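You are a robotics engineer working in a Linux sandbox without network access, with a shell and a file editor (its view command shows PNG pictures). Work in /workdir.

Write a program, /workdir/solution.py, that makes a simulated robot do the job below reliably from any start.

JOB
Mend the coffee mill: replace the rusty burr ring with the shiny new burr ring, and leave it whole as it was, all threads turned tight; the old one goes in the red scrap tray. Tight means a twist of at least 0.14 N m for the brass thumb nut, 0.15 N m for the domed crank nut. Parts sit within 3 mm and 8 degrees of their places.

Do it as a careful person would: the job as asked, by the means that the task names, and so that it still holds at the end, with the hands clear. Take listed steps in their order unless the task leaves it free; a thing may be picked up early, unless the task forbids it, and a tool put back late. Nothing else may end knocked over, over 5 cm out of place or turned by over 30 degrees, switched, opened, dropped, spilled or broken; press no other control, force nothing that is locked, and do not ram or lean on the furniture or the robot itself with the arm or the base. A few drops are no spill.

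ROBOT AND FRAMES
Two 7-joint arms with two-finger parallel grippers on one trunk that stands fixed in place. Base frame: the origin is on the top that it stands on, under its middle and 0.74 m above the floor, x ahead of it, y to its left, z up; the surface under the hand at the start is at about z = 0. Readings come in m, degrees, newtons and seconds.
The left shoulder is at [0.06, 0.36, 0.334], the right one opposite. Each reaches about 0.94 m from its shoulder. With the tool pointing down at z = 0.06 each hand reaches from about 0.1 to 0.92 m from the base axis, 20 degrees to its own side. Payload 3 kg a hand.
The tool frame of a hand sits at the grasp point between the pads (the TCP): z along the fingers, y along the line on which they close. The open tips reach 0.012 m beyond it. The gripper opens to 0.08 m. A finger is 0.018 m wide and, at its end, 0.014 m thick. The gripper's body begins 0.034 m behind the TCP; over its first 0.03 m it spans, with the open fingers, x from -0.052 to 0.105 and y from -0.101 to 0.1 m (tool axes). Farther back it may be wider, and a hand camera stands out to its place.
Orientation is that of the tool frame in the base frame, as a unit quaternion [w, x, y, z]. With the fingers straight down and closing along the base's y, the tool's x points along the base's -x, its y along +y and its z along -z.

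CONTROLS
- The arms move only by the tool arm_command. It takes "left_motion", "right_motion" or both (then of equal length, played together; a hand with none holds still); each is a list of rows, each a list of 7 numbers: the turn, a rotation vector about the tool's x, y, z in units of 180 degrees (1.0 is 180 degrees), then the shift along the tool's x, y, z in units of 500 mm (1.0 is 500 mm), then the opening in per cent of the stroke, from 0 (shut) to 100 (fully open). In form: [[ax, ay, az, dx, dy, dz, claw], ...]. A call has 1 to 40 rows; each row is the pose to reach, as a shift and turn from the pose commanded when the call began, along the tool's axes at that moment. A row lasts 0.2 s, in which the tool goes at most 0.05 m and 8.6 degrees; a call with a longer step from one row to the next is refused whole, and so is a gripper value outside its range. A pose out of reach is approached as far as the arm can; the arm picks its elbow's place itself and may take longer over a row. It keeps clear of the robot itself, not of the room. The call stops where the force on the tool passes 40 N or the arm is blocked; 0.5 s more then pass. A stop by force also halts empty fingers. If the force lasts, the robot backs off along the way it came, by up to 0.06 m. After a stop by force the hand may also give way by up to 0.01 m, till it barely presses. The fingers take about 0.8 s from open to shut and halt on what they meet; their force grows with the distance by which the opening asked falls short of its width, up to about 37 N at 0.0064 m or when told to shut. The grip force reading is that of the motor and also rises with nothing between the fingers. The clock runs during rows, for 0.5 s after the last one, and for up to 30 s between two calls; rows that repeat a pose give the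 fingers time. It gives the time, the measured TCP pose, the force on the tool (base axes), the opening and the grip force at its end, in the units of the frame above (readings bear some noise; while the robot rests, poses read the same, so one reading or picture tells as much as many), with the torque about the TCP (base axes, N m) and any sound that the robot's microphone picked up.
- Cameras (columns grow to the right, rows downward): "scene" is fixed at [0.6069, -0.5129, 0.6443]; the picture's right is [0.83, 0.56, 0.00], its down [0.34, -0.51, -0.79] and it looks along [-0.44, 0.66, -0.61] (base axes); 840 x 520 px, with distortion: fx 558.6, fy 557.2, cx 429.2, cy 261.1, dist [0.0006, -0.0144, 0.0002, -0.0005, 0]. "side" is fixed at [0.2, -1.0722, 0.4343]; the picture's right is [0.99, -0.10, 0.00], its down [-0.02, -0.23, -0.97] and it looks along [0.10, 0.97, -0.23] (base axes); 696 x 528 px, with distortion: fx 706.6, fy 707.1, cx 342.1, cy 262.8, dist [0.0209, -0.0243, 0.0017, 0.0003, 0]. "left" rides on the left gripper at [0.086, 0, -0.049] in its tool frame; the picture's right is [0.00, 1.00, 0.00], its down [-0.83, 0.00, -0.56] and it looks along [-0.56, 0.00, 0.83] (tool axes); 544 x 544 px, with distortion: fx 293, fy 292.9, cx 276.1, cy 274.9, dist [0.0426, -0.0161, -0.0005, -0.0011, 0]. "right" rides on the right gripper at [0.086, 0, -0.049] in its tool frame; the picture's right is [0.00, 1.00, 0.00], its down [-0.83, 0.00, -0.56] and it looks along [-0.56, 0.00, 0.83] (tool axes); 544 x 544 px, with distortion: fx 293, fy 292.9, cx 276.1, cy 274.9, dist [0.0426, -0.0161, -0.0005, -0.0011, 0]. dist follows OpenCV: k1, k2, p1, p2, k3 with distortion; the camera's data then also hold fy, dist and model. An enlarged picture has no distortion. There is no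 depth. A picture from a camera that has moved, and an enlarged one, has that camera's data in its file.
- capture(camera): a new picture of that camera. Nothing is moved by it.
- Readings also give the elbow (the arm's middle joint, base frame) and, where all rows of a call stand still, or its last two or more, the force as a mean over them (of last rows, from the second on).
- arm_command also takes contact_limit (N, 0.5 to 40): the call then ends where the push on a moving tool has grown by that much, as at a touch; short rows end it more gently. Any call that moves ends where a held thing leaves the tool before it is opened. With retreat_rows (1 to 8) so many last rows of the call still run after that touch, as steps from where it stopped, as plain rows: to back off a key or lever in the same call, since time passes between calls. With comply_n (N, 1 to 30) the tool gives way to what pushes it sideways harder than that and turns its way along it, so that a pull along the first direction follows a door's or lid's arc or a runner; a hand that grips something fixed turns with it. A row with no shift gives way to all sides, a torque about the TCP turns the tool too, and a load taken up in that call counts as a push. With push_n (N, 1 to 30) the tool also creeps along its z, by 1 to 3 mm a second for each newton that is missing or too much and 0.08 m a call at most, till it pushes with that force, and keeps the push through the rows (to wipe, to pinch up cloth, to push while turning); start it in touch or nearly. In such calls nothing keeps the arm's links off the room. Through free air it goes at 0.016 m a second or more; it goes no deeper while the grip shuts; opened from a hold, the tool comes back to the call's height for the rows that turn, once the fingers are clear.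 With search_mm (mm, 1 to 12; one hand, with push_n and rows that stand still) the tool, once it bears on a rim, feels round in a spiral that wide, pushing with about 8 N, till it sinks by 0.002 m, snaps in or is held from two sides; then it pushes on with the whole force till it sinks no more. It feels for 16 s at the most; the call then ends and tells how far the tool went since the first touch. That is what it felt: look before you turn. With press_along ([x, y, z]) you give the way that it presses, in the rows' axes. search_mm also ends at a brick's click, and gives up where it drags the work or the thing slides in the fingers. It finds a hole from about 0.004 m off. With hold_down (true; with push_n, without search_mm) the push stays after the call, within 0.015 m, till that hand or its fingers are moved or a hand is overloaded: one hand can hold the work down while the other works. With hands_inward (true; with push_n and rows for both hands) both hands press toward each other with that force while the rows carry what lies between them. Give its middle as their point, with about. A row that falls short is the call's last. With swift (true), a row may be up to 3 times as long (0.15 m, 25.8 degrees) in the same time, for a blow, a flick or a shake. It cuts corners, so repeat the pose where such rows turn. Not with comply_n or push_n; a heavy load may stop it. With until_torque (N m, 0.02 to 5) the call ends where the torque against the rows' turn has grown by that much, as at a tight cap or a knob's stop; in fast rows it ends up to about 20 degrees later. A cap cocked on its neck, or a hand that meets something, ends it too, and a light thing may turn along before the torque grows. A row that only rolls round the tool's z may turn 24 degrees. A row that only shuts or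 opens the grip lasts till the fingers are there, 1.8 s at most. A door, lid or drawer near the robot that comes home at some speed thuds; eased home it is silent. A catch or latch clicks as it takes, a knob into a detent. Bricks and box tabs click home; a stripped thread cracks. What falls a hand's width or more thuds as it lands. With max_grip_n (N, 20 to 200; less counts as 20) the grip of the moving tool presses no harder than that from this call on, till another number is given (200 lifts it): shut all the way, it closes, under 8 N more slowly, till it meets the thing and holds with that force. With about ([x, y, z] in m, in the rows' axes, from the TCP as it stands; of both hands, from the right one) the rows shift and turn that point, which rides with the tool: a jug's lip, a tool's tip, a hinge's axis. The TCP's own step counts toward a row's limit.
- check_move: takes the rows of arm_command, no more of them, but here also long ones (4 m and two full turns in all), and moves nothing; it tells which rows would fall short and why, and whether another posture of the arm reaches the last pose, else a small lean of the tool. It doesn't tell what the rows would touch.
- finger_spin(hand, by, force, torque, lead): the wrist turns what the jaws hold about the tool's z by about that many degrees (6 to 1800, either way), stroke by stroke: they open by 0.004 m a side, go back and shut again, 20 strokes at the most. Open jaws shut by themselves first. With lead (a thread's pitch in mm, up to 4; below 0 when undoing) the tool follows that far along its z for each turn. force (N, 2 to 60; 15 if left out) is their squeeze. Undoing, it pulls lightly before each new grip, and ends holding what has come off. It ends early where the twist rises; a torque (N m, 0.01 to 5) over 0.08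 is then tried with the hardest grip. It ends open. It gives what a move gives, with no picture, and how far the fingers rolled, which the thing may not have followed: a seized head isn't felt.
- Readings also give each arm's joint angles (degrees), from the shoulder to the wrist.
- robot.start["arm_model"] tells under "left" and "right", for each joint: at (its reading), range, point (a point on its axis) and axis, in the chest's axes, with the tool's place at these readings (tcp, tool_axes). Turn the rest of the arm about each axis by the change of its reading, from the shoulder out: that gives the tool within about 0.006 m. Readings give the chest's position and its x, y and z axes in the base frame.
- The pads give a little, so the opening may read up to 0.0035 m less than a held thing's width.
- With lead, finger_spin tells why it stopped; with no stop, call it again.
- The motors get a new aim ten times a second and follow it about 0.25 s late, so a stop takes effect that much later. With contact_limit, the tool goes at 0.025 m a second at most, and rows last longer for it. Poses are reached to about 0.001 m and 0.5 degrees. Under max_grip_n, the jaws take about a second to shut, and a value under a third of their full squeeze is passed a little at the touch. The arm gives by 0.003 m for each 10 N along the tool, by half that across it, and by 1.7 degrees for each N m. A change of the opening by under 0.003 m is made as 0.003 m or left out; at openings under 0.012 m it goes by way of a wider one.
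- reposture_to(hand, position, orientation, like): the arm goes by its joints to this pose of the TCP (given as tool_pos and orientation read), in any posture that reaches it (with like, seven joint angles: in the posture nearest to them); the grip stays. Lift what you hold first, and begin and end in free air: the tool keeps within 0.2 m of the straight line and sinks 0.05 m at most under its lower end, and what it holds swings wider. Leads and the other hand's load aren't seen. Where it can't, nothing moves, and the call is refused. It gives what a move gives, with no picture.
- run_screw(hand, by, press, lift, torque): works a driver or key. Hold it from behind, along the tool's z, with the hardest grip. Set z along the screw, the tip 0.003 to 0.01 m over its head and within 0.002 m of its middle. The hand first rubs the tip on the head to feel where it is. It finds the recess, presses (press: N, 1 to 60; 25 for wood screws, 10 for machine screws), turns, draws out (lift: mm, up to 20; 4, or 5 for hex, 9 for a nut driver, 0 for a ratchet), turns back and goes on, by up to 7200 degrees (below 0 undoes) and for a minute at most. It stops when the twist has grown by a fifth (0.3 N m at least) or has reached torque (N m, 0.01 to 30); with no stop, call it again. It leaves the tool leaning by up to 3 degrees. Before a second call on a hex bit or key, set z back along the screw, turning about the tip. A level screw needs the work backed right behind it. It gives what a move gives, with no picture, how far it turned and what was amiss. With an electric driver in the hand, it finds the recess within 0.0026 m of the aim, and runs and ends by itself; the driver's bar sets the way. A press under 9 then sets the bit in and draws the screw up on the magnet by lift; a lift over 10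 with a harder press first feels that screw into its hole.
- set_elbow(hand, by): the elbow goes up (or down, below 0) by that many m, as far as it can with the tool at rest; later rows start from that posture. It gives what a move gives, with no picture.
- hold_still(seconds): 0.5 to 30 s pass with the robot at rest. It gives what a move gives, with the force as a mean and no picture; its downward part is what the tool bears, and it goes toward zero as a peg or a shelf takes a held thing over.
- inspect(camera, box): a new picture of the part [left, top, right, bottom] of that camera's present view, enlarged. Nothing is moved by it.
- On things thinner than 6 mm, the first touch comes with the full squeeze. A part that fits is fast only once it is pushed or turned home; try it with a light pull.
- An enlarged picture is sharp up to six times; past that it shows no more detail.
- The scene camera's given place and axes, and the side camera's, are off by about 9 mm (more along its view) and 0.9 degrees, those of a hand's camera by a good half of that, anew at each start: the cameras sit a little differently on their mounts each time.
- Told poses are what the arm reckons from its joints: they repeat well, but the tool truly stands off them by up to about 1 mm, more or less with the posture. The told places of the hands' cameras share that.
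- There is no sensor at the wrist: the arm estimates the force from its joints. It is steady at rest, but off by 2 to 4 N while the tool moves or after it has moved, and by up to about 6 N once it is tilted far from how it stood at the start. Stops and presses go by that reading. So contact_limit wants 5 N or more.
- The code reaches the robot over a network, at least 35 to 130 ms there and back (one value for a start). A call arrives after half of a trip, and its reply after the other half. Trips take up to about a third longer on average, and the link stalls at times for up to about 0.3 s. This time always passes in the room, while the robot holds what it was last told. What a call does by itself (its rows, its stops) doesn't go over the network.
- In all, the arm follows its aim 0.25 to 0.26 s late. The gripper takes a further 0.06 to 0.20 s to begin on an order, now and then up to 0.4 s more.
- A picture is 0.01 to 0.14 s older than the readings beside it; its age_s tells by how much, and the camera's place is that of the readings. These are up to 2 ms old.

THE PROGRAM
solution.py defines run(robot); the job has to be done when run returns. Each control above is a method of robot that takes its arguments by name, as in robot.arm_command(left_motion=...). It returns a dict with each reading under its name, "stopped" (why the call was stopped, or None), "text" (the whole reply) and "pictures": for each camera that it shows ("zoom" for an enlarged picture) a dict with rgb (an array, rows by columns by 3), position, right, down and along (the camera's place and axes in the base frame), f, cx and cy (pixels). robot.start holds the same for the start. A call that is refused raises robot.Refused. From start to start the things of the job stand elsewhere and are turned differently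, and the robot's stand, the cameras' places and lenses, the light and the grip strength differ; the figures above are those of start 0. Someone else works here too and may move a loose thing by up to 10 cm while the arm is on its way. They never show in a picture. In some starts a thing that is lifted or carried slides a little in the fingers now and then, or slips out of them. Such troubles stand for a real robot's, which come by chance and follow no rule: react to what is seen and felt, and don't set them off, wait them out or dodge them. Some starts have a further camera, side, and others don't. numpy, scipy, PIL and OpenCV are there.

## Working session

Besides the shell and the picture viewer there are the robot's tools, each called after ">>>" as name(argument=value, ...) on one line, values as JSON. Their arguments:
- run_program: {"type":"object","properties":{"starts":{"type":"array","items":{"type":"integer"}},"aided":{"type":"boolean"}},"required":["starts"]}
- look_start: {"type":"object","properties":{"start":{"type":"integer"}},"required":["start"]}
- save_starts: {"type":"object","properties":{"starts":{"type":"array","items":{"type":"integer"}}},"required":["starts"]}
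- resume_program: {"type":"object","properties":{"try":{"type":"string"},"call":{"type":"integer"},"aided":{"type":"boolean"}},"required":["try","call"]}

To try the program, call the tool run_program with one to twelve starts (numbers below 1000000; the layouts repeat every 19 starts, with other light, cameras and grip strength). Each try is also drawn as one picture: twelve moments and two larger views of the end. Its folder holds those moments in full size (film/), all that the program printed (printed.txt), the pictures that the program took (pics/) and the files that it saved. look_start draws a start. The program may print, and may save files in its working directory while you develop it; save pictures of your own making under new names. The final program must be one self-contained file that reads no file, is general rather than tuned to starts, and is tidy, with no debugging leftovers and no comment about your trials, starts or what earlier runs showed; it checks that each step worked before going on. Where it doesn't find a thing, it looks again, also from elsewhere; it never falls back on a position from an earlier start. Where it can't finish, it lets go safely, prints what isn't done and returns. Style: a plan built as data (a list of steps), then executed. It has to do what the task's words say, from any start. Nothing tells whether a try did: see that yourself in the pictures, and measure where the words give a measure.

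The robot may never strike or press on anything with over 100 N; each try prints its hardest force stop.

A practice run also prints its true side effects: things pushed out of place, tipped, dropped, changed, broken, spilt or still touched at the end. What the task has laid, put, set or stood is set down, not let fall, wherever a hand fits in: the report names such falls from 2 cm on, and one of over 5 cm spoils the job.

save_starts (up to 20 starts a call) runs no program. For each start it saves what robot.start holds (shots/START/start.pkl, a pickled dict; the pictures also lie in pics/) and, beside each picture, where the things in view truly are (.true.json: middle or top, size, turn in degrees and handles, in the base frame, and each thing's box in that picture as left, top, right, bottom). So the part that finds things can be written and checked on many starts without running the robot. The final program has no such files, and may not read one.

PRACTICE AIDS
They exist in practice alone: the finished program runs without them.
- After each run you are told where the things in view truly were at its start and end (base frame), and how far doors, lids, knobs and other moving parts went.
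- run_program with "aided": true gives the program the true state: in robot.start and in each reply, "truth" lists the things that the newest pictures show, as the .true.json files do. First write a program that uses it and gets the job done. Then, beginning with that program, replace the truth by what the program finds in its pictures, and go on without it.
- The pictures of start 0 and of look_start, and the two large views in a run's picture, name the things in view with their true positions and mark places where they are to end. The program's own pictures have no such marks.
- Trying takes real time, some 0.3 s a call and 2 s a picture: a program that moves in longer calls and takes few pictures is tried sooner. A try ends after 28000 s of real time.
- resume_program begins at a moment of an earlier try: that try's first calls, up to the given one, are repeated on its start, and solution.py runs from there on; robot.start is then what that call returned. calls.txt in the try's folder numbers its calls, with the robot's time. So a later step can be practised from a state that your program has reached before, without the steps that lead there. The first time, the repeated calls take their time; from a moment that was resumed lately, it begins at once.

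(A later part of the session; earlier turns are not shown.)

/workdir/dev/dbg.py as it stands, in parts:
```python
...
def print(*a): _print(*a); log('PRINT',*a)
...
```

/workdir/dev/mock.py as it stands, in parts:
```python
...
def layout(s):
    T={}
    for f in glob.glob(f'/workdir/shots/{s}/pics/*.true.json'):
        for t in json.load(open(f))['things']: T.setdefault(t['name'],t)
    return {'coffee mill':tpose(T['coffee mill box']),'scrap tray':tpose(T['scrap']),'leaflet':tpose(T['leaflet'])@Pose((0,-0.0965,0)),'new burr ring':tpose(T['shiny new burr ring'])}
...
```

```bash
cd /workdir; cat dev/a9_mender.py; cat dev/mk.sh dev/mockall.sh dev/dbg.py
```

```text
# ---------------------------------------------------------------- handling the parts

# (drawback, turn of the hand for a second look) and (drawback, sideways shift at the top of the way in)
SIDE_LOOKS = ((0, 60), (0.02, -60), (0.3, 0))
SLANTS = [(1 + reach, reach * heading(way)) for reach in (0.09, 0.18) for way in range(0, 360, 45)]
OVER_SPINDLE = 0.2
STROKE_GAP, APPROACH_GAP = 0.009, 0.018
TABLE_MIDDLE = vec(0.33, -0.02)
TWIST_LEFT = 0.55  # the share of a twist that the pads still hold after a moment's rest
# For a part in the fingers: how far a picture may shift and tip it, and how much of that is taken for noise
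JUST_GRIPPED = np.array([[0.002, 0.0005, 0.001, 0.01, 0.15, 0.03], [0.0015, 1, 0.002, 1, 0.025, 1]])
CARRIED = np.array([[0, 0.0005, 0.004, 0.01, 0.15, 0.03], [0, 1, 0, 1, 0.04, 1]])
ON_SEAT = np.array([0.001, 0.001, 0.004, 0.05, 0.05, 0.2])

# How the hand meets a seat: the part's pose there, its grip, the poses to look from and the sweep of a stroke
Visit = namedtuple('Visit', 'seat grip looks sweep')


def upright(pose):
    return pose.tilt > 170


def table_options(place, spins, grips):
    """Ways to a part that stands, or is to stand, at a place on the table; the choice is (spin, grip, looks)."""
    options = []
    for spin, grip in product(spins, grips):
        down = place.spun(spin) @ grip.hold
        top, hover = down.at_height(TRAVEL_HEIGHT), down.raised(HOVER)
        for drawback, side in SIDE_LOOKS if upright(down) else [(0.1, 0)]:
            looks = [hover.spun(side)] * bool(side) + [hover]
            options.append((drawback + grip.drawback, [top.spun(side), *looks, down, top], (spin, grip, looks)))
        options += [(drawback + grip.drawback, [top.shifted(slant), hover, down], (spin, grip, [hover])) for drawback, slant in SLANTS]
    return options


def above_seat(part, down):
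    """The tool pose over `down` at which a part is clear of the mill."""
    return down.at_height(max(OVER_SPINDLE, down.p[2] + part.kind.entry + 0.01))


class Mender(Worker):
    """Takes parts off the mill and puts them back. Each action goes on from whatever state the part is in."""

    def mill_options(self, part, grips, undoing):
        """Ways to a part's seat; the choice is a visit with the seat in the mill's frame."""
        mill, thread, options = self.scene.mill.pose, part.kind.thread, []
        turns = [(spin, 0) for spin in part.kind.spins]
        if thread:
            turns = [(low, high - low) if undoing else (high, low - high) for low, high in thread.sectors]
        widest = max(abs(sweep) for _, sweep in turns) or 1
        for (spin, sweep), grip in product(turns, grips):
            down = mill @ part.seat.spun(spin).raised(thread.floor if thread else 0) @ grip.hold
            top, over = above_seat(part, down), Pose(mill.p + TRAVEL_HEIGHT * UP, down.R)
            way_out = [pose.spun(sweep) for pose in [down] + [top, over] * undoing]
            for drawback, side in SIDE_LOOKS if upright(down) else [(0, 0)]:
                looks = [over.spun(side)] * bool(side) + [over]
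                options.append((drawback + grip.drawback + 0.9 * bool(sweep) * (1 - abs(sweep) / widest),
                                [*looks, top, down, *way_out],
                                Visit(part.seat.spun(spin), grip, looks, sweep)))
        return options

    def visit(self, part, grips, undoing):
        """Measures where the mill is, and goes over a part's seat."""
        mill = self.scene.mill
        if not mill.known:
            self.find(mill)
        visit = self.begin(self.mill_options(part, grips, undoing), grips[0].width, [mill]).choice
        self.measure(mill, visit.looks)
        visit = visit._replace(seat=mill.pose @ visit.seat)
        if self.load:
            self.check_load()
        hold = self.load.inside.inv() if self.load else visit.grip.hold
        self.arm.insist(self.arm.go(above_seat(part, visit.seat @ hold)))
        return visit

    # ---- the fingers

    def close_on(self, part, grip, pose):
        """Goes down round a part that has this pose and shuts the fingers on it."""
        arm, down = self.arm, pose @ grip.hold
        opening = grip.width + (STROKE_GAP if part.fitted and part.kind.thread else APPROACH_GAP)
        arm.insist(arm.go(down.at_height(max(arm.aim.p[2], down.p[2])), opening))
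        arm.insist(arm.go(down.raised(min(HOVER, arm.aim.p[2] - down.p[2]))))
        arm.insist(arm.go(down, shift=0.005, rest=1, contact_limit=12))
        arm.insist(arm.grip(0))
        if abs(arm.width - grip.width) > 0.003:
            raise Trouble(f'the fingers missed the {part.name}')

    def take_up(self, part, grip, pose):
        """Notes that the part, which has this pose, is now in the fingers."""
        inside = Pose((self.arm.pose.inv() @ pose).p * [1, 0, 1], grip.hold.inv().R)
        inside.p[1] = grip.hold.inv().p[1]
        part.fitted, part.rise, self.load = False, 0.0, Load(part, grip, inside, inside)
        part.pose = None
        self.check_load(JUST_GRIPPED)

    def check_load(self, play=CARRIED):
        """Looks at the held part, and allows for how it has slid or tipped in the fingers."""
        arm, (part, grip, inside, seen), (freedom, noise) = self.arm, self.load, play
        if abs(arm.width - grip.width) > 0.003:
            raise Trouble(f'the {part.name} is not held as it was')
        view = arm.look((arm.pose @ inside).out(part.middle), 1.7 * part.radius + 0.03)
        pivot = standing(view.tool.p, bearing(view.tool.R[:, 1]) - 90)
        level = pivot.inv() @ view.tool
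        shape, things = part.kind.shape.placed(level @ seen), self.scene.bulk()
        found, support = max((match([view], shape, pivot.raised(-sunk), freedom, 0.003, things) for sunk in (0, 0.003, 0.006)),
                             key=lambda fit: fit[1])
        change = pivot.inv() @ found
        if support > GOOD_MATCH:
            twist = np.r_[change.p, rotvec(change.R)]
            sure = Pose(0 * UP).nudged(twist - np.clip(twist, -noise, noise))
            self.load = Load(part, grip, level.inv() @ sure @ level @ inside, level.inv() @ change @ level @ seen)

    def shortfall(self, pose):
        """How far above a pose the held part stands."""
        return (self.arm.pose @ self.load.inside).p[2] - pose.p[2]

    def lower(self, pose):
        """Lowers the held part slowly to a pose, or till it bears on something."""
        arm, goal = self.arm, (pose @ self.load.inside.inv()).raised(-0.001)
        for limit in (9, 12):
            arm.go(goal, shift=0.0018, rest=1, contact_limit=limit)
            self.insist_on_load()
            if not arm.stopped or self.shortfall(pose) < 0.0015 or arm.force[2] > 7:
                break

    def insist_on_load(self):
        if abs(self.arm.width - self.load.grip.width) > 0.003:
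            raise Trouble(f'the {self.load.part.name} has left the fingers')

    def let_go(self, gap=0.014):
        part, grip, inside, _ = self.load
        pose, self.load = self.arm.pose @ inside, None
        part.pose, part.known, part.met = standing(pose.p, pose.yaw), True, True
        self.arm.grip(grip.width + gap)

    # ---- threads

    def stroke(self, nut, now, start, steps):
        """Rows that open the fingers, go back to start, shut, and turn the nut by these steps."""
        gap, begin = nut.kind.grips[0].width + STROKE_GAP, start.raised(nut.lift)
        nut.rise = float(np.clip(nut.rise + PITCH * sum(steps) / 360, 0, THREAD_LENGTH))
        return ([(pose, gap) for pose in [now] + between(now, begin, ROW_SHIFT, ROW_ROLL)] +
                [(begin.spun(angle), 0) for angle in np.cumsum([0] + steps)])

    def spin(self, nut, start, sweep, turns):
        """Turns a free-running nut, stroke by stroke, and ends holding it."""
        arm, count = self.arm, int(np.ceil(abs(sweep) / ROW_ROLL))
        strokes, per_call = int(np.ceil(360 * turns / abs(sweep))), MAX_ROWS // (2 * count + 3)
        for first in range(0, strokes, per_call):
            rows = []
            for _ in range(min(per_call, strokes - first)):
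                rows += self.stroke(nut, rows[-1][0] if rows else arm.aim, start, [sweep / count] * count + [0])
            arm.insist(arm.play(rows))
            if abs(arm.width - nut.kind.grips[0].width) > 0.003:
                raise Trouble(f'the fingers lost the {nut.name}')

    def unscrew(self, nut, start, sweep):
        """Undoes a nut till a light pull lifts it."""
        arm = self.arm
        for turns in [(THREAD_LENGTH - nut.rise) / PITCH + 0.6] + [0.7] * 4:
            self.spin(nut, start, sweep, turns)
            held = arm.aim
            arm.insist(arm.go(held.raised(0.004), shift=0.001, rest=2))
            if arm.sag > -0.002 and arm.force[2] > -7:
                return arm.insist(arm.go(held, rest=1))
            arm.insist(arm.go(held, shift=0.002))
        raise Trouble(f'the {nut.name} does not come off')

    def twist(self, nut, start, angle):
        """Tightens by one slow stroke, and gives the twist (N m) that lets off as the fingers open."""
        arm = self.arm
        arm.insist(arm.play(self.stroke(nut, arm.aim, start, [-4.0] * int(angle / 4))))
        torque = arm.torque[2]
        arm.insist(arm.grip(nut.kind.grips[0].width + STROKE_GAP))
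        return torque - arm.torque[2]

    def screw_down(self, nut, start, sweep):
        """Runs a nut down its thread and tightens it till, at their full squeeze, the fingers slip on it."""
        self.spin(nut, start, sweep, max(nut.rise / PITCH - 0.1, 0))
        twists = []
        while len(twists) < 24:
            twists.append(self.twist(nut, start, min(abs(sweep), 44)))
            if len(twists) > 4 and np.mean(twists[-4:]) > TWIST_LEFT * nut.kind.thread.twist:
                return
        raise Trouble(f'the {nut.name} does not get tight')

    # ---- taking and placing

    def take_off(self, part):
        arm = self.arm
        seat, grip, _, sweep = self.visit(part, [grip for grip in part.kind.grips if grip.fits], True)
        self.close_on(part, grip, seat.raised(part.lift))
        if part.kind.thread:
            self.unscrew(part, seat @ grip.hold, sweep)
        self.take_up(part, grip, seat.spun(sweep).raised(part.rise))
        arm.insist(arm.go(arm.aim.raised(0.016), shift=0.002, contact_limit=14))
        arm.insist(arm.go(arm.aim.at_height(above_seat(part, seat @ grip.hold).p[2]), shift=0.008))

    def usable_grips(self, part):
        """The grips in which a part can be brought to its seat, each with its drawback there."""
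        scene, grips = self.scene, []
        for grip in [grip for grip in part.kind.grips if grip.fits]:
            routes = self.planner.routes(self.mill_options(part, [grip], False), hand_balls(grip.width),
                                         scene.bulk(part), scene.bulk(part, scene.mill))
            grips += [grip._replace(drawback=min(2 - route.merit, 0.7)) for route in routes[:1]]
        return grips

    def pick_up(self, part, grips):
        if not part.known:
            self.find(part)
        if not grips:
            raise Trouble(f'there is no grip for the {part.name}')
        spin, grip, looks = self.begin(table_options(part.pose, part.kind.spins, grips), grips[0].width + APPROACH_GAP, [part]).choice
        self.arm.insist(self.arm.grip(grip.width + APPROACH_GAP))
        self.measure(part, looks)
        self.close_on(part, grip, part.pose.spun(spin))
        self.take_up(part, grip, part.pose.spun(spin))
        self.arm.insist(self.arm.go(self.arm.aim.raised(0.03), shift=0.01))

    def free_places(self, part):
        """Places on the bare table, handy for the arm and away from other things, best first."""
        scene, cells = self.scene, np.dstack([PLAN_GRID, np.full(self.bare.shape, 0.015)])[::3, ::3]
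        room = cv2.distanceTransform(self.bare.astype(np.uint8), cv2.DIST_L2, 5)[::3, ::3] * CELL
        room = np.minimum(room, (self.planner.body + self.planner.own_pedestal + BACK_WALL).distance(cells) - 0.08)
        for thing in scene.loose:
            margin = 0.05 if thing in (scene.mill, scene.leaflet) or thing.kind is RING_KIND else 0.01
            room = np.minimum(room, solid(thing.pose.out(thing.kind.shape.corners)).distance(cells) - margin)
        hopper = scene.things['hopper']
        for kept in self.free_places(hopper)[:1] if hopper.fitted and part is not hopper else []:
            room = np.minimum(room, np.linalg.norm(cells - kept, axis=2) - hopper.radius - 0.01)
        reach = np.linalg.norm((cells - self.arm.chain.shoulder)[..., :2], axis=2)
        merit = (np.minimum(room - part.radius, 0.035) - 0.25 * np.maximum(np.abs(reach - 0.53) - 0.11, 0) -
                 0.06 * np.linalg.norm(cells - TABLE_MIDDLE, axis=2) - (room < part.radius - 0.02))
        places = []
        while len(places) < 8 and merit.max() > -0.5:
            places.append(cells[np.unravel_index(merit.argmax(), merit.shape)] * [1, 1, 0])
            merit[np.linalg.norm(cells - places[-1], axis=2) < 0.05] = -1
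        return places

    def set_down(self, options):
        """Stands the held part at the best of some (drawback, path, place) options."""
        arm, part = self.arm, self.load.part
        place = self.begin(options, self.load.grip.width + 0.014).choice
        self.check_load()
        goal = place @ self.load.inside.inv()
        arm.insist(arm.go(goal.raised(HOVER)))
        arm.insist(arm.go(goal.raised(0.012), shift=0.005, contact_limit=10))
        self.lower(place)
        if self.shortfall(place) > 0.008:
            raise Trouble(f'something is in the way under the {part.name}')
        self.let_go()
        part.pose = part.pose.at_height(place.p[2])
        self.measure(part, [arm.aim.raised(HOVER)])

    def placings(self, places):
        """Options for standing the held part with its middle at one of these points."""
        part, options = self.load.part, []
        for (rank, point), yaw in product(enumerate(places), range(0, 360, 30)):
            place = standing(point - turn('z', yaw) @ part.middle * [1, 1, 0], yaw)
            down = place @ self.load.inside.inv()
            handy = abs(wrap(down.yaw + 180 - bearing(point - self.arm.chain.shoulder) - 30))
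            options += [(drawback + 0.05 * rank + 0.001 * handy,
                         [down.at_height(TRAVEL_HEIGHT).shifted(slant), down.raised(HOVER), down.raised(0.003)], place)
                        for drawback, slant in [(0, 0 * UP)] + SLANTS * (rank == 0)]
        return options

    def park(self):
        """Stands the held part on the table where it can be taken again in a grip that fits the mill."""
        part, grip = self.load.part, self.load.grip
        options = self.placings(self.free_places(part))
        if not grip.fits:
            things, grip = self.scene.bulk(), part.kind.grips[0]
            options = [(drawback + 2 - route.merit, path, place) for drawback, path, place in options if drawback < 0.4
                       for route in self.planner.routes([option for option in table_options(place, part.kind.spins, [grip]) if option[0] < 1],
                                                        hand_balls(grip.width + APPROACH_GAP), things, things)[:1]]
        self.set_down(options)

    def insert(self, part):
        """Lowers the held part onto its seat, or a nut onto the start of its thread, and lets go of it."""
        arm = self.arm
        visit = self.visit(part, [self.load.grip], False)
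        rise = THREAD_LENGTH if part.kind.thread else 0
        rest = visit.seat.raised(rise)
        goal = rest @ self.load.inside.inv()
        arm.insist(arm.go(goal.raised(part.kind.entry - rise), shift=0.02))
        self.lower(rest)
        for attempt in range(4):
            if self.shortfall(rest) > 0.0015:
                arm.go(arm.aim, rest=4)
                self.check_load()
            if self.shortfall(rest) < part.kind.play:
                self.let_go(STROKE_GAP if part.kind.thread else 0.016)
                part.fitted, part.rise = True, rise
                return visit._replace(seat=visit.seat.shifted((part.pose.p - rest.p) * [1, 1, 0] * bool(attempt)))
            if attempt < 3:
                arm.feel_in()
        arm.insist(arm.go(arm.aim.at_height(goal.p[2] + part.kind.entry + 0.01), shift=0.003, contact_limit=14))
        self.park()
        raise Trouble(f'the {part.name} does not go home')

    def misfit(self, part, looks):
        """Looks at a part on the mill and gives its pose against its seat, or None if it is not there."""
        scene, mill = self.scene, self.scene.mill
        self.rise()
        views = self.views_from(looks, mill)
        mill.pose, _ = self.best_match(mill, views, [mill.pose], 0.006)
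        seat, others = mill.pose @ part.seat, scene.shape(mill, part).placed(mill.pose)
        views.append(self.look_at(part))
        freedom = ON_SEAT * [1, 1, 1, 1, 1, bool(part.kind.period)]
        pose, support = max((match(views, part.kind.shape, seat.raised(rise), freedom, 0.003, others) for rise in (0, 0.004, 0.008, 0.014)),
                            key=lambda fit: fit[1])
        return seat.inv() @ pose if support > GOOD_MATCH else None

    def confirm(self, part, looks):
        """Makes sure by pictures that a part sits in its place on the mill."""
        misfit = self.misfit(part, looks)
        if not misfit:
            part.fitted, part.known, part.pose = False, False, self.scene.mill.pose
            raise Trouble(f'the {part.name} is not on its seat')
        if misfit.p[2] > 0.0045 or misfit.tilt > 7:
            part.rise = max(misfit.p[2], 0.001)
            raise Trouble(f'the {part.name} is not right down')

    # ---- the steps of the plan

    def lay_aside(self, part):
        if part.fitted:
            self.take_off(part)
        if self.load:
            self.park()
        elif not part.known:
            self.find(part)

    def in_tray(self, part):
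        return (np.abs(self.scene.tray.pose.into(part.pose.p)[:2]) < [0.05, 0.035]).all()

    def scrap(self, part):
        tray = self.scene.tray
        if part.fitted:
            self.take_off(part)
        elif not self.load:
            self.find(tray)
            self.find(part)
            if self.in_tray(part):
                return
            self.pick_up(part, part.kind.grips)
        self.find(tray)
        self.set_down(self.placings([tray.pose.out(vec(x, y, TRAY_FLOOR)) for x, y in ((0, 0), (0.02, 0), (-0.02, 0))]))

    def refit(self, part):
        arm, thread = self.arm, part.kind.thread
        if part.fitted and not thread:
            if part.rise:
                self.take_off(part)
            else:
                return self.confirm(part, self.begin(self.mill_options(part, part.kind.grips[:1], False)).choice.looks)
        if part.fitted:
            visit = self.visit(part, part.kind.grips, False)
            self.close_on(part, visit.grip, visit.seat.raised(part.lift))
        else:
            for _ in range(3):
                if self.load and self.load.grip.fits:
                    break
                if self.load:
                    self.park()
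                self.pick_up(part, self.usable_grips(part) + [grip for grip in part.kind.grips if not grip.fits])
            visit = self.insert(part)
        if thread:
            start = visit.seat @ visit.grip.hold
            arm.insist(arm.go(start.raised(part.lift)))
            self.screw_down(part, start, visit.sweep)
            arm.insist(arm.go(start.raised(part.lift)))
        self.confirm(part, visit.looks[::-1])

    def recover(self):
        """After a trouble: finds out whether the fingers still hold their load, and gets the hand up."""
        arm, load, low = self.arm, self.load, self.arm.pose.p[2] < 0.13
        if load:
            arm.grip(0)
            if abs(arm.width - load.grip.width) > 0.003:
                self.let_go()
                load.part.pose, load.part.known = load.part.pose.at_height(0), False
        else:
            arm.grip(arm.width + STROKE_GAP)
        near = [thing for thing in self.scene.loose if low and thing.met and level_gap(thing.pose.p, arm.pose.p) < 0.15]
        arm.go(arm.aim.raised(0.02), shift=0.004)
        with suppress(Trouble):
            self.rise()
        for thing in near:
            with suppress(Trouble):
                self.find(thing)

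    def withdraw(self):
        """Sets down what the fingers hold and lifts the hand clear."""
        for _ in range(2):
            try:
                if self.load:
                    self.park()
            except Trouble:
                self.recover()
        with suppress(Trouble):
            self.rise(0.36)


# ---------------------------------------------------------------- the plan

PLAN = [
    ('find the things', Mender.survey, None),
    ('take off the', Mender.lay_aside, 'domed nut'),
    ('take off the', Mender.lay_aside, 'crank'),
    ('take off the', Mender.lay_aside, 'first thumb nut'),
    ('take off the', Mender.lay_aside, 'second thumb nut'),
    ('take off the', Mender.lay_aside, 'hopper'),
    ('scrap the', Mender.scrap, 'rusty burr ring'),
    ('fit the', Mender.refit, 'new burr ring'),
    ('fit the', Mender.refit, 'hopper'),
    ('screw on the', Mender.refit, 'first thumb nut'),
    ('screw on the', Mender.refit, 'second thumb nut'),
    ('fit the', Mender.refit, 'crank'),
    ('screw on the', Mender.refit, 'domed nut'),
    ('check on the', Mender.scrap, 'rusty burr ring'),
]
ATTEMPTS = 5


def run(robot):
    mender = Mender(robot)
    for index, (words, action, name) in enumerate(PLAN):
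        for _ in range(ATTEMPTS):
            try:
                action(mender, *[mender.scene.things[name]] if name else [])
                break
            except (Trouble, robot.Refused) as trouble:
                print(f'{words} {name or ""}: {trouble}')
                mender.recover()
        else:
            mender.withdraw()
            print('Not done:', '; '.join(f'{words} {name or ""}' for words, _, name in PLAN[index:]))
            return
    mender.withdraw()
    print('The mill is mended.')
#!/bin/bash
cd /workdir; cat dev/a[0-9]*_*.py > /tmp/final.py
if [ "$1" = final ]; then cp /tmp/final.py solution.py; else cat /tmp/final.py dev/dbg.py $1 > solution.py; fi; python3 -m py_compile solution.py; wc -l solution.py
cd /workdir; (python3 dev/mock.py 0,1,2,3,4,5,6,7,8,9 > /tmp/m1.txt 2>&1 &  python3 dev/mock.py 10,11,12,13,14,15,16,17,18 > /tmp/m2.txt 2>&1; wait); cat /tmp/m1.txt /tmp/m2.txt | cut -c1-260


# ---- debugging wrappers (development only)
import builtins,traceback,pickle,time,functools
_print=builtins.print
def log(*a):
    with open('log.txt','a') as f: _print(*a,file=f)
def print(*a): _print(*a); log('PRINT',*a)
_S=dict(calls=0,t=0,truth={},views=[],depth=0,robot=None,mender=None)
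def _p(P): return 'None' if P is None else f'({P.p[0]:.4f},{P.p[1]:.4f},{P.p[2]:.4f}|{P.yaw:.1f},{P.tilt:.1f})'
def _d(P): return f'{(P.p*1000).round(1)}{np.degrees(rotvec(P.R)).round(1)}'
_SH={'coffee mill box':'box','shiny new burr ring':'new','rusty burr ring':'rusty','copper hopper':'hopper','mill crank':'crank','brass thumb nut':'thumb','domed crank nut':'dome','red scrap tray':'tray','leaflet':'leaf'}
class Spy:
    def __init__(s,r): s._r=r; s.start=_S['start']=r.start; s.Refused=r.Refused
    def __getattr__(s,n):
        f=getattr(s._r,n)
        def g(**k):
            try: r=f(**k)
            except s.Refused as e: log('  REFUSED',n,str(e)[:200]); raise
            _S['calls']+=1; _S['t']=r.get('time',_S['t'])
            if n=='check_move':
                if 'fall short' in r['text']: log('  CHECK',r['text'][:260].replace('\n',' '))
                return r
            ex=' | '.join(l for l in r['text'].split('\n') if not l.startswith(('left_','right_','chest','time','head','stops so far'))).split('joints allow')[0]
            if n!='inspect':
                m=k.get('right_motion',[])
                log(f"    #{_S['calls']} t{_S['t']} {n[:3]}{len(m)} p{np.round(r['right_tool_pos'],4).tolist()} F{r['right_ft_force']} Tz{r['right_wrist_torque'][2]} w{r['right_gripper_width']} J{np.round(r['right_joint angles']).astype(int).tolist()}",r['stopped'] or '',ex[:200] if len(ex)>12 else '')
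            ch=[]; seen={}
            for x in r.get('truth',[]):
                if x['name'] in _SH:
                    nm=_SH[x['name']]; seen.setdefault(nm,[]).append((x.get('centre'),x.get('yaw'),x.get('tilt')))
            for nm,v in seen.items():
                if _S['truth'].get(nm)!=v: ch.append(f'{nm}{v}'); _S['truth'][nm]=v
            if ch: log('        T',' '.join(ch))
            return r
        return g
def _wrap(cls,name,pre=None,post=None):
    f=getattr(cls,name)
    @functools.wraps(f)
    def g(s,*a,**k):
        nm=' '.join(x.name for x in a if isinstance(x,Thing))
        if pre: log(f'  {name} {nm}',pre(s,*a,**k) if callable(pre) else '')
        t0=time.process_time(); r=f(s,*a,**k)
        if post: log(f'  ={name} {nm}',post(s,r,*a,**k))
        return r
    setattr(cls,name,g); return g
_look=Arm.look
def look(s,*a,**k):
    v=_look(s,*a,**k); v.no=_S['calls']; _S['views'].append(dict(no=v.no,width=s.width,mount=(s.mount.p,s.mount.R),truth=dict(_S['truth']))); return v
Arm.look=look
_match=match; _M=[]
def match(views,shape,pose,freedom,reach,others=Shape(),mount_play=np.zeros(6)):
    r=_match(views,shape,pose,freedom,reach,others,mount_play); _S['last']=([v.no for v in views],round(r[1],2)); return r
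def _state():
    m=_S['mender']; return {n:dict(met=t.met,fitted=t.fitted,rise=t.rise,known=t.known,pose=t.pose and (t.pose.p,t.pose.R)) for n,t in m.scene.things.items()}
def _rec(kind,thing,pose,**k):
    m=_S['mender']; _M.append(dict(kind=kind,name=thing.name,views=_S['last'][0],support=_S['last'][1],pose=(pose.p,pose.R),state=_state(),load=m.load and (m.load.part.name,m.load.inside.p,m.load.inside.R),**k))
    return ''
_wrap(Worker,'best_match',post=lambda s,r,t,*a:_rec('best',t,r[0])+f"{_p(r[0])} {_S['last']} was {_p(t.pose)}")
_wrap(Worker,'guesses',post=lambda s,r,t:[_p(x) for x in r])
_wrap(Worker,'calibrate',True,post=lambda s,r:f"{_p(s.scene.mill.pose)} {_d(NOMINAL_MOUNT.inv()@s.arm.mount)} {_S['last']}")
_wrap(Worker,'travel',lambda s,r:f'merit {r.merit:.2f} to {_p(r.path[0])} end {_p(r.path[-1])} q{np.degrees(r.posture).round()}')
_wrap(Mender,'check_load',post=lambda s,r,*a:_rec('hand',s.load.part,s.load.seen)+f"{s.load.part.name} {'fresh' if a else ''} inside {_d(s.load.inside@s.load.grip.hold)} seen {_d(s.load.seen@s.load.grip.hold)} {_S['last']}")
_wrap(Mender,'twist',post=lambda s,r,n,st,a:f'{a} -> {r:.3f}')
_wrap(Mender,'lower',post=lambda s,r,g:f'err {(((s.arm.pose@s.load.inside).p-g.p)*1000).round(1)} F{s.arm.force} {s.load.part.name}')
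_wrap(Mender,'misfit',post=lambda s,r,p,l:f"{_d(r) if isinstance(r,Pose) else r}")
_wrap(Arm,'feel_in',True)
for _n in ('take_off','pick_up','park','insert','unscrew','screw_down','find','recover'): _wrap(Mender,_n,True)
def _step(f,i):
    def g(m,*a):
        _S['mender']=m; _S['step']=i; log(f"STEP {f.__name__} {a[0].name if a else ''} call {_S['calls']} t{_S['t']}")
        pickle.dump(_dump(m),open(f"state_{_S['calls']}.pkl",'wb'))
        return f(m,*a)
    return g
def _dump(m):
    P=lambda x:x and (x.p,x.R)
    return dict(things={n:dict(fitted=t.fitted,rise=t.rise,known=t.known,met=t.met,pose=P(t.pose)) for n,t in m.scene.things.items()},mount=P(m.arm.mount),aim=P(m.arm.aim),opening=m.arm.opening,bare=np.packbits(m.bare),
        load=m.load and (m.load.part.name,P(m.load.grip.hold),tuple(m.load.grip[1:]),P(m.load.inside),P(m.load.seen)),step=_S.get('step'),model={k:_S['start'][k] for k in('arm_model','chest position','chest axes')})
PLAN=[(w,_step(f,i),n) for i,(w,f,n) in enumerate(PLAN)]
_run=run
def run(robot):
    try: _run(Spy(robot))
    except Exception: print('EXC',traceback.format_exc()[-700:])
    log('END',_S['t'],_S['calls']); pickle.dump(dict(views=_S['views'],matches=_M),open('dbg.pkl','wb'))
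```

```bash
cd /workdir; cat dev/mock.py dev/reachscan.py; cat /tmp/t2.py 2>/dev/null; cat dev/vlib.py; cat dev/ed.py; cat dev/x_lib.py
```

```text
import sys,json,glob,pickle,time,os
os.environ['OMP_NUM_THREADS']='1'; os.environ['OPENBLAS_NUM_THREADS']='1'
exec(open('/workdir/dev/vlib.py').read())
def layout(s):
    T={}
    for f in glob.glob(f'/workdir/shots/{s}/pics/*.true.json'):
        for t in json.load(open(f))['things']: T.setdefault(t['name'],t)
    return {'coffee mill':tpose(T['coffee mill box']),'scrap tray':tpose(T['scrap']),'leaflet':tpose(T['leaflet'])@Pose((0,-0.0965,0)),'new burr ring':tpose(T['shiny new burr ring'])}
class Mock:
    class Refused(Exception): pass
    def __init__(s,n):
        s.start=pickle.load(open(f'/workdir/shots/{n}/start.pkl','rb')); s.st=dict(s.start); s.t=0; s.W=0.02; s.pics=0
        s.K={h:Chain(s.start,h) for h in('left','right')}; s.q={h:np.radians(s.start[h+'_joint angles'])[None] for h in s.K}
        s.aim={h:Pose(*[x[0] for x in s.K[h].forward(s.q[h])[:2]]) for h in s.K}; s.minslack=99
    def reply(s,h,stop=None):
        P=s.aim[h]; x,y,z,w=Rotation.from_matrix(P.R).as_quat(); s.st.update({h+'_tool_pos':P.p,h+'_orientation':[w,x,y,z],h+'_joint angles':np.degrees(s.q[h][0]),'stopped':None,'text':stop or ''}); return s.st
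    def arm_command(s,contact_limit=None,push_n=0,search_mm=0,press_along=0,**k):
        (key,rows),=k.items(); h=key[:-7]; a=s.aim[h]; assert 1<=len(rows)<=40
        for r in rows:
            P=a.nudged(np.r_[np.array(r[3:6])*.5,np.array(r[:3])*np.pi]); d=s.aim[h].inv()@P
            assert np.linalg.norm(d.p)<=0.05 and s.aim[h].angle_to(P)<=(24 if np.abs(np.r_[d.p[:2],d.R[:2,2]]).max()<1e-6 else 8.6),(d.p,s.aim[h].angle_to(P))
            q,ok=s.K[h].solve(P,s.q[h],15)
            if not ok[0]: print('     OUT OF REACH',P.p.round(3),round(P.yaw),np.degrees(s.q[h]).round()); return s.reply(h,'out of reach')
            s.q[h]=q; s.aim[h]=P; s.t+=0.2; s.st[h+'_gripper_width']=r[6]*0.0008 or s.W
        s.t+=0.6; return s.reply(h)
    def check_move(s,**k): return {'text':''}
    def reposture_to(s,hand,position,orientation,like):
        w,x,y,z=orientation; s.aim[hand]=Pose(position,Rotation.from_quat([x,y,z,w]).as_matrix()); s.q[hand]=np.radians(like)[None]; s.t+=3.5; return s.reply(hand)
    def inspect(s,camera,box):
        assert min(box)>=0 and max(box)<=544; s.pics+=1
        c=s.aim['right']@NOMINAL_MOUNT
        return {'pictures':{'zoom':dict(rgb=np.full((544,544,3),150,np.uint8),f=293,cx=272,cy=272,position=c.p,right=c.R[:,0],down=c.R[:,1],along=c.R[:,2])}}
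def trial(n,L,verbose=False):
    R=Mock(n); g=globals(); merits=[]; parks=[]; rooms=[]
    g['match']=lambda views,shape,pose,*a,**k:(pose,0.7)
    Worker.guesses=lambda s,t:[L[t.name]]
    Worker.best_match=lambda s,t,v,gs,r:(gs[0],0.7)
    def close_on(s,part,grip,pose): R.W=grip.width; return _close(s,part,grip,pose)
    def travel(s,route):
        merits.append((round(float(route.merit),2),cur[0]))
        if verbose: print('    ',cur[0],round(route.merit,2),route.path[-1].p.round(3),round(route.path[-1].yaw),np.degrees(route.posture).round())
        return _travel(s,route)
    def swing(s,goal,j):
        if s.side=='right': rooms.append((round(float(M.planner.swing_room(s.joints,j,M.balls(),M.scene.bulk())),3),round(float(M.planner.swing_room(s.joints,j,M.balls(),Shape())),3),cur[0]))
        return _swing(s,goal,j)
    Mender.close_on=close_on; Worker.travel=travel; Arm.swing=swing
    Mender.twist=lambda s,nut,st,a:(_twist(s,nut,st,a),0.2*(nut.rise==0))[1]
    Mender.misfit=lambda s,p,l:(_misfit(s,p,l),Pose(0*UP))[1]
    M=Mender(R); cur=['']; t0=time.time()
    for words,action,name in PLAN:
        cur[0]=f'{words.split()[0]} {name}'
        try: action(M,*[M.scene.things[name]] if name else [])
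        except Trouble as e: print('FAIL',n,cur[0],e); break
        if name and action is Mender.lay_aside: parks.append(M.scene.things[name].pose.p[:2].round(2).tolist())
        if not name: M.bare&=(PLAN_GRID[...,0]<0.67)&(PLAN_GRID[...,1]>-0.52)
    print(n,f'sim {R.t:.0f}s cpu {time.time()-t0:.0f}s pics {R.pics} swings {len(merits)}',sorted(merits)[:3],min(rooms),flush=True); return M
_misfit=Mender.misfit; _close=Mender.close_on; _travel=Worker.travel; _twist=Mender.twist; _swing=Arm.swing
if __name__=='__main__':
    for n in map(int,sys.argv[1].split(',')): trial(n,layout(n),len(sys.argv)>2)
import sys
exec(open('/workdir/dev/mock.py').read().split("if __name__")[0])
def setup(n):
    L=layout(n); R=Mock(n); M=Mender(R); S=M.scene
    for k,p in L.items(): S.things[k].pose=p
    away=bearing(S.mill.pose.p-M.idle.chain.shoulder)+180
    M.planner.mind(M.idle.chain,np.radians([-np.clip(away,100,160),25,0,50,0,95,0]))
    return M,S
def probe(M,pose,balls,things,hthings):
    P=M.planner; h=P.hand_room([pose],balls,hthings); Q,ok=P.chain.solve(pose,P.chain.seeds(pose),40); Q=Q[ok]; Q=Q[P.chain.slack(Q)>2] if len(Q) else Q
    if not len(Q): return f'{h*1000:4.0f}/ ---'
    return f'{h*1000:4.0f}/{P.link_room(Q,things).max()*1000:4.0f}'
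if __name__=='__main__':
  for n in map(int,sys.argv[1].split(',')):
    M,S=setup(n); ring=S.things['new burr ring']
    for t in S.things.values():
        if t.fitted: t.fitted=False
    print(n,ring.pose.p.round(3),ring.pose.yaw,'tilts -20 0 20 35 45')
    for yaw in range(-180,180,20):
        print(yaw,[probe(M,tool(ring.pose.p+0.018*UP,yaw,t),hand_balls(0.06),S.bulk(),S.bulk(ring)) for t in (-20,0,20,35,45)])
exec(open('/workdir/dev/reachscan.py').read().split("if __name__=='__main__':\n  for")[0])
for n in (6,14,4):
    M,S=setup(n); ring=S.things['new burr ring']; P=M.planner
    for t in S.things.values():
        if t.fitted: t.fitted=False
    for d,path,(spin,grip,looks) in table_options(ring.pose,ring.kind.spins,ring.kind.grips):
        b=hand_balls(0.054); poses=path[:1]+[p for a,c in zip(path,path[1:]) for p in between(a,c,0.05,24)]
        down=path[-2]; h0=P.hand_room([down],b,S.bulk(ring))
        if h0>0:
            r=P.follow(path,b,S.bulk(),S.bulk(ring))
            print(n,round(wrap(down.yaw+180)),round(180-down.tilt),round(h0*1000),round(P.hand_room(poses,b,S.bulk(ring))*1000),r and (round(r[0],2),np.degrees(r[1]).round()),[probe(M,down.at_height(z),b,S.bulk(),S.bulk(ring)) for z in (0.02,0.1,0.18,0.26)])
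M,S=setup(11); nut=S.things['second thumb nut']; S.things['crank'].fitted=S.things['domed nut'].fitted=False; P=M.planner
for d,path,v in M.mill_options(nut,nut.kind.grips,True):
    b=hand_balls(0.021); r=P.follow(path,b,S.bulk(),S.bulk(S.mill))
    if len(v.looks)==1: print(round(wrap(path[-3].yaw+180)),v.sweep,r and round(r[0],2),[probe(M,p,b,S.bulk(),S.bulk(S.mill)) for p in path])
import glob,json,pickle,time,os
for _f in sorted(glob.glob('/workdir/dev/a[0-9]_*.py')): exec(compile(open(_f).read(),_f,'exec'))
def load_views(f,tags=None):
    out=[]
    for v in pickle.load(open(f,'rb')):
        if tags and v['tag'] not in tags: continue
        p=dict(v['pic'])
        if 'dist' in p:
            p['rgb']=cv2.undistort(p['rgb'],np.array([[p['f'],0,p['cx']],[0,p['fy'],p['cy']],[0,0,1]]),np.array(p['dist']))
        w=View(p,finger_shape(v['width']),NOMINAL_MOUNT); w.tag=v['tag']; w.truth=v.get('truth',[]); out.append(w)
    return out
def png_view(f,width,mount=NOMINAL_MOUNT):
    p=json.load(open(f.replace('.png','.json'))); p['rgb']=cv2.imread(f)[...,::-1].copy()
    if 'dist' in p: p['rgb']=cv2.undistort(p['rgb'],np.array([[p['f'],0,p['cx']],[0,p['fy'],p['cy']],[0,0,1]]),np.array(p['dist']))
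    return View(p,finger_shape(width),mount)
def overlay(view,shapes,scale=1.5,gamma=0.7):
    im=cv2.resize((255*(view.image/255)**gamma).astype(np.uint8)[...,::-1],None,fx=scale,fy=scale,interpolation=cv2.INTER_CUBIC).copy()
    allS=sum(shapes,Shape())
    for s in shapes:
        pts,_=view.outline(s,allS,spacing=4)
        for u in view.pixels(pts): cv2.circle(im,(int(round(((u[0]+.5)*scale-.5)*16)),int(round(((u[1]+.5)*scale-.5)*16))),12,(0,255,0),-1,cv2.LINE_AA,4)
    return im
def sheet(ims,cols,f='/tmp/m.png'):
    ims=list(ims)+[np.zeros_like(ims[0])]*(-len(ims)%cols)
    cv2.imwrite(f,np.vstack([np.hstack(ims[i:i+cols]) for i in range(0,len(ims),cols)]))
def ortho(view,pose,half,n=700,grid=0.005,gamma=0.7):
    g=(np.arange(n)-n/2)*2*half/n; X,Y=np.meshgrid(g,-g); P=pose.out(np.stack([X,Y,0*X],-1))
    im=cv2.remap((255*(view.image/255)**gamma).astype(np.uint8)[...,::-1],view.pixels(P).astype(np.float32),None,cv2.INTER_CUBIC).copy()
    k=int(half/grid)
    for i in range(-k,k+1):
        u=int(round(n/2+i*grid*n/2/half))
        for j in range(-k,k+1): cv2.circle(im,(u,int(round(n/2+j*grid*n/2/half))),2 if i*j==0 else 1,(0,255,0),-1)
        if i%2==0: cv2.putText(im,f'{i*grid*1000:.0f}',(u-8,12),0,0.4,(255,255,0),1)
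    return im
def mill_truth(views):
    for v in views:
        for t in v.truth:
            if t['name']=='coffee mill box': return standing(vec(*t['centre'][:2]),t['yaw'])
def mdesc(m):
    d=NOMINAL_MOUNT.inv()@m; return f'{(d.p*1000).round(2)} {np.degrees(rotvec(d.R)).round(2)}'
def whole():
    return BOX+HOPPER.placed(standing(0.09*UP,45))+THUMB_NUT.at(*STUDS[0][:2],0.095)+THUMB_NUT.at(*STUDS[1][:2],0.095)+CRANK.at(0,0,0.147)+DOME_NUT.at(0,0,0.161)
def truth_of(run):
    T={}
    for v in pickle.load(open(f'{run}/views.pkl','rb')):
        for t in v['truth']: T[t['name']]=t
    s=run.split('start')[1]
    for f in glob.glob(f'/workdir/shots/{s}/pics/*.true.json'):
        for t in json.load(open(f))['things']: T.setdefault(t['name'],t)
    return T
def tpose(t): return standing(vec(*(t.get('centre') or t['top'])[:2]),t['yaw'])
def load_run(run):
    D=pickle.load(open(f'{run}/dbg.pkl','rb')); V={v['no']:v for v in D['views']}
    def view(no):
        v=V[no]; w=png_view(sorted(glob.glob(f'{run}/pics/*_zoom.png'),key=lambda f:int(f.split('/')[-1].split('_')[0]))[list(V).index(no)],v['width'],Pose(*v['mount'])); w.truth=v['truth']; w.no=no; return w
    return D,view
def scene_of(m):
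    S=Scene()
    for n,t in m['state'].items():
        x=S.things[n]; x.fitted,x.rise,x.known=t['fitted'],t['rise'],t['known']; x.pose=t['pose'] and Pose(*t['pose'])
    return S
def sub(f,a,b):
    f='/workdir/dev/'+f if '/' not in f else f
    s=open(f).read(); assert s.count(a)==1,(f,a,s.count(a)); open(f,'w').write(s.replace(a,b))

# ---- experiment helpers
import json,builtins,traceback,time,pickle
def print(*a):
    with open('log.txt','a') as f: builtins.print(*a,file=f)
def run(robot):
    try: main(robot)
    except Exception: print(traceback.format_exc()[-900:]); builtins.print('EXC')
MODEL={'arm_model': {'left': {'at': [-18.2, -23.7, -0.48, 140.03, -0.21, 63.66, -18.55], 'range': [[-164.0, 164.0], [-99.0, 99.0], [-164.0, 164.0], [6.0, 174.0], [-164.0, 164.0], [-33.0, 179.0], [-209.0, 119.0]], 'point': [[0.06, 0.36, 0.0], [0.06, 0.36, 0.0], [-0.0607, 0.3203, 0.2894], [0.0109, 0.3446, 0.3225], [0.3718, 0.4659, 0.2262], [0.3718, 0.4659, 0.2262], [0.4552, 0.4939, 0.1192]], 'axis': [[0.0, 0.0, -1.0], [-0.3123, 0.95, 0.0], [0.3818, 0.1255, -0.9157], [-0.3195, 0.9476, -0.0033], [-0.8497, -0.285, 0.4436], [-0.318, 0.9481, -0.0001], [-0.0002, 0.0, 1.0]], 'tcp': [0.4553, 0.4939, 0.0192], 'tool_axes': [[-1.0, 0.0001, -0.0002], [0.0001, 1.0, 0.0], [0.0002, 0.0, -1.0]]}, 'right': {'at': [25.69, 13.66, 5.26, 88.35, -1.26, 78.06, 31.08], 'range': [[-164.0, 164.0], [-99.0, 99.0], [-164.0, 164.0], [6.0, 174.0], [-164.0, 164.0], [-33.0, 179.0], [-209.0, 119.0]], 'point': [[0.06, -0.36, 0.0], [0.06, -0.36, 0.0], [0.1273, -0.3276, 0.3071], [0.1959, -0.2862, 0.2877], [0.5333, -0.0851, 0.2888], [0.5333, -0.0851, 0.2888], [0.6086, -0.0397, 0.1818]], 'axis': [[0.0, 0.0, 1.0], [-0.4336, 0.9011, 0.0], [0.2128, 0.1024, 0.9717], [-0.5121, 0.8587, 0.0217], [0.8379, 0.5049, -0.2072], [-0.5161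, 0.8565, 0.0001], [-0.0003, 0.0, -1.0]], 'tcp': [0.6086, -0.0397, 0.0818], 'tool_axes': [[-1.0, 0.0002, 0.0003], [0.0002, 1.0, 0.0], [-0.0003, 0.0, -1.0]]}}, 'chest axes': [[1.0, 0.0, 0.0], [0.0, 1.0, 0.0], [0.0, 0.0, 1.0]], 'chest position': [0.0001, 0.0004, 0.3341]}
class Resumed:
    def __init__(s,robot):
        s._r=robot; s.start=dict(robot.start if 'right_tool_pos' in robot.start else robot.hold_still(seconds=0.5))
        if 'arm_model' not in s.start: s.start.update(MODEL)
        s.start['pictures']={h:robot.capture(camera=h)['pictures'][h] for h in ('left','right')}
        s.Refused=robot.Refused
    def __getattr__(s,n): return getattr(s._r,n)
def extra(r):
    return ' | '.join(l for l in r['text'].split('\n') if not l.startswith(('left_','right_','chest','time','head','stops so far'))).split('joints allow')[0]
def show(A,tag='',*names):
    e=np.degrees(rotvec(A.pose.R@A.aim.R.T))
    print(f"{tag} t{A.reply['time']} p{A.pose.p.round(4)} err{((A.pose.p-A.aim.p)*1000).round(1)} {e.round(1)} F{A.force} T{A.torque} w{A.width} J{np.degrees(A.joints).round().astype(int).tolist()}",A.reply['stopped'] or '',extra(A.reply)[:300])
    tr(A.reply,*names)
def tr(r,*names):
    for x in r.get('truth',[]):
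        if any(n in x['name'] for n in names): print('   T',x['name'],x.get('centre'),x.get('yaw'),x.get('tilt'),x.get('foot_top_z'))
def zoom(A,X=None,half=105):
    if X is None: u=(276,410)
    else:
        d=A.pose.into(X)-[0.086,0,-0.049]; z=d@[-0.5639,0,0.8259]
        u=(276+293*d[1]/z,275+293*(d@[-0.8259,0,-0.5639])/z)
    u=np.clip(u,half,544-half)
    return A.robot.inspect(camera=A.side,box=[int(u[0]-half),int(u[1]-half),int(u[0]+half),int(u[1]+half)])
def best_posture(K,path,leaf,width=0.04,other=(0.06,0.36,0.334)):
    other=np.array(other)
    Q,ok=K.solve(path[0],K.seeds(path[0]),40); Q=Q[ok]
    if not len(Q): return None
    Q0=Q.copy(); slack=np.full(len(Q),999.); clear=np.full(len(Q),1.)
    hb,hr=hand_balls(width)
    for g in path:
        Q,ok=K.solve(g,Q,10); slack=np.minimum(slack,np.where(ok,K.slack(Q),-1))
        B=K.balls(Q); 
        d=np.minimum.reduce([trunk_distance(B),pedestal_distance(B,other),leaflet_distance(B,leaf),B[...,2]])-LINK_RADII
        d2=pedestal_distance(B[:,5:],K.shoulder)-LINK_RADII[5:]
        P=g.out(hb); h=(np.minimum.reduce([trunk_distance(P),pedestal_distance(P,other),pedestal_distance(P,K.shoulder),leaflet_distance(P,leaf)])-hr).min()
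        clear=np.minimum(clear,np.minimum(np.minimum(d.min(1),d2.min(1)),h))
    sc=np.minimum(slack/15,1)*1+np.minimum(clear/0.04,1)-0.002*np.abs(np.degrees(Q0[:,2]))-0.001*np.abs(np.degrees(Q0[:,4]))-5*(slack<1)-5*(clear<0)
    i=sc.argmax(); return Q0[i],round(slack[i]),round(clear[i]*1000)
def visit(A,path,leaf,tag='visit'):
    q,s,c=best_posture(A.chain,path,leaf); A.swing(path[0],q); show(A,f'{tag} slack{s} clear{c} q{np.degrees(q).round()}')
    print('   reaches',A.reaches(path[1:]))
```

View /workdir/start0/pics/000_scene.png

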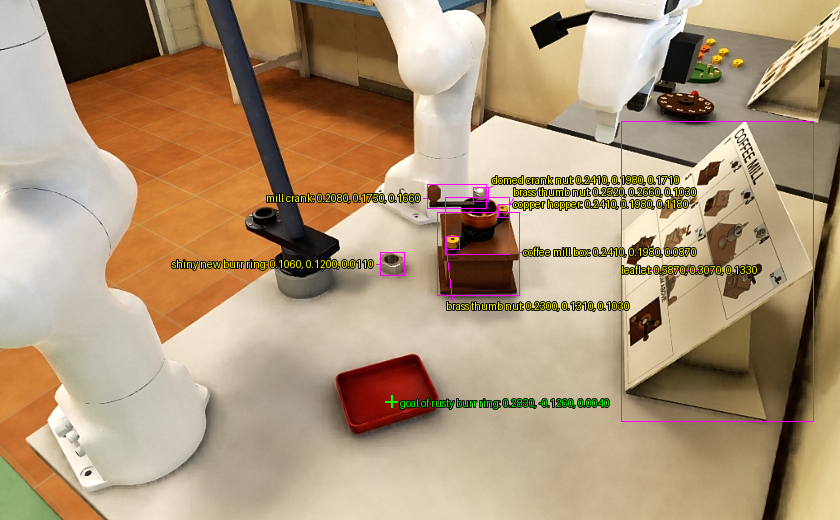

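```bash
cd /workdir; python3 dev/mock.py 11 v 2>&1 | tail -12; cat > /tmp/t3.py <<'EOF'
exec(open('/workdir/dev/reachscan.py').read().split("if __name__=='__main__':\n  for")[0])
for n in range(19):
    L=layout(n); print(n,{k:(v.p[:2].round(3).tolist(),round(v.yaw)) for k,v in L.items()})
EOF
python3 /tmp/t3.py
```

```text
     take domed nut 1.99 [0.272 0.345 0.26 ] -46 [72. 38.  1. 73. -1. 69. 47.]
     take domed nut 1.99 [ 0.328 -0.02   0.016] -90 [ 53. -14.  -1. 146.  -0.  48. -38.]
     take crank 1.86 [0.272 0.345 0.26 ] 32 [  62.   39.   17.   73.  -11.   69. -193.]
     take crank 1.99 [ 0.476 -0.355  0.017] -135 [  1. -17.  -0. 149.  -0.  48. -44.]
     take first thumb nut 1.99 [0.272 0.345 0.26 ] -40 [ 73.  38.   1.  73.  -1.  69. -31.]
     take first thumb nut 1.89 [0.304 0.052 0.016] -90 [ 61.  -6.  -1. 137.  -0.  49. -30.]
     take second thumb nut 1.93 [0.272 0.345 0.26 ] -40 [ 73.  38.   1.  73.  -1.  69. -31.]
     take second thumb nut 1.98 [0.256 0.124 0.016] -90 [ 69.   1.  -1. 129.   0.  50. -22.]
     take hopper 2.0 [0.272 0.345 0.26 ] 152 [74. 38. -1. 73.  0. 69. 41.]
     take hopper 1.99 [ 0.424 -0.152  0.058] -120 [ 31. -16.  -2. 148.  -1.  48. -30.]
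FAIL 11 scrap rusty burr ring the hand finds no way there
11 sim 394s cpu 4s pics 33 swings 16 [(1.75, 'find None'), (1.86, 'take crank'), (1.89, 'take first thumb nut')] (-0.001, -0.001, 'find None')
0 {'coffee mill': ([0.241, 0.198], -144), 'scrap tray': ([0.283, -0.126], -125), 'leaflet': ([0.496, 0.274], -70), 'new burr ring': ([0.106, 0.12], -4)}
1 {'coffee mill': ([0.21, 0.128], -113), 'scrap tray': ([0.334, -0.085], 10), 'leaflet': ([0.556, 0.033], -90), 'new burr ring': ([0.19, -0.068], -121)}
2 {'coffee mill': ([0.399, 0.042], -89), 'scrap tray': ([0.176, -0.129], -72), 'leaflet': ([0.507, 0.05], -86), 'new burr ring': ([0.293, -0.081], -68)}
3 {'coffee mill': ([0.275, 0.17], -64), 'scrap tray': ([0.176, -0.197], -63), 'leaflet': ([0.394, 0.048], -92), 'new burr ring': ([0.262, -0.001], 11)}
4 {'coffee mill': ([0.206, 0.02], -76), 'scrap tray': ([0.331, -0.286], -84), 'leaflet': ([0.458, 0.101], -98), 'new burr ring': ([0.089, -0.128], -68)}
5 {'coffee mill': ([0.13, 0.101], -24), 'scrap tray': ([0.32, 0.031], -3), 'leaflet': ([0.506, 0.339], -102), 'new burr ring': ([0.306, 0.22], -110)}
6 {'coffee mill': ([0.272, 0.172], -85), 'scrap tray': ([0.276, -0.087], -102), 'leaflet': ([0.5, 0.177], -93), 'new burr ring': ([0.055, 0.222], -87)}
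7 {'coffee mill': ([0.359, 0.208], -77), 'scrap tray': ([0.138, 0.01], 162), 'leaflet': ([0.491, 0.22], -97), 'new burr ring': ([0.286, 0.073], -162)}
8 {'coffee mill': ([0.259, 0.105], -108), 'scrap tray': ([0.316, -0.133], -50), 'leaflet': ([0.471, 0.057], -83), 'new burr ring': ([0.14, -0.045], 103)}
9 {'coffee mill': ([0.185, 0.121], -42), 'scrap tray': ([0.251, -0.158], -53), 'leaflet': ([0.477, -0.012], -83), 'new burr ring': ([0.388, 0.109], 154)}
10 {'coffee mill': ([0.136, 0.149], -107), 'scrap tray': ([0.382, 0.053], -77), 'leaflet': ([0.502, 0.01], -83), 'new burr ring': ([0.194, -0.026], 159)}
11 {'coffee mill': ([0.272, 0.345], -133), 'scrap tray': ([0.168, 0.023], -121), 'leaflet': ([0.466, 0.243], -94), 'new burr ring': ([0.381, 0.139], 0)}
12 {'coffee mill': ([0.178, 0.181], -112), 'scrap tray': ([0.062, -0.169], 40), 'leaflet': ([0.422, -0.051], -79), 'new burr ring': ([0.316, -0.047], -126)}
13 {'coffee mill': ([0.19, 0.123], -107), 'scrap tray': ([0.35, -0.092], 180), 'leaflet': ([0.478, 0.099], -83), 'new burr ring': ([0.175, -0.058], 72)}
14 {'coffee mill': ([0.171, 0.028], -64), 'scrap tray': ([0.394, 0.112], 4), 'leaflet': ([0.524, 0.05], -85), 'new burr ring': ([0.031, -0.101], -47)}
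15 {'coffee mill': ([0.164, 0.184], -132), 'scrap tray': ([0.208, -0.179], 84), 'leaflet': ([0.505, -0.016], -86), 'new burr ring': ([0.434, 0.063], 36)}
16 {'coffee mill': ([0.202, 0.122], -97), 'scrap tray': ([0.374, -0.258], 53), 'leaflet': ([0.517, 0.077], -91), 'new burr ring': ([0.44, 0.043], 176)}
17 {'coffee mill': ([0.351, 0.201], -64), 'scrap tray': ([0.298, -0.017], -142), 'leaflet': ([0.522, 0.158], -99), 'new burr ring': ([0.193, 0.225], 117)}
18 {'coffee mill': ([0.225, 0.08], -120), 'scrap tray': ([0.377, -0.211], -104), 'leaflet': ([0.49, 0.038], -90), 'new burr ring': ([0.059, 0.176], -91)}
```

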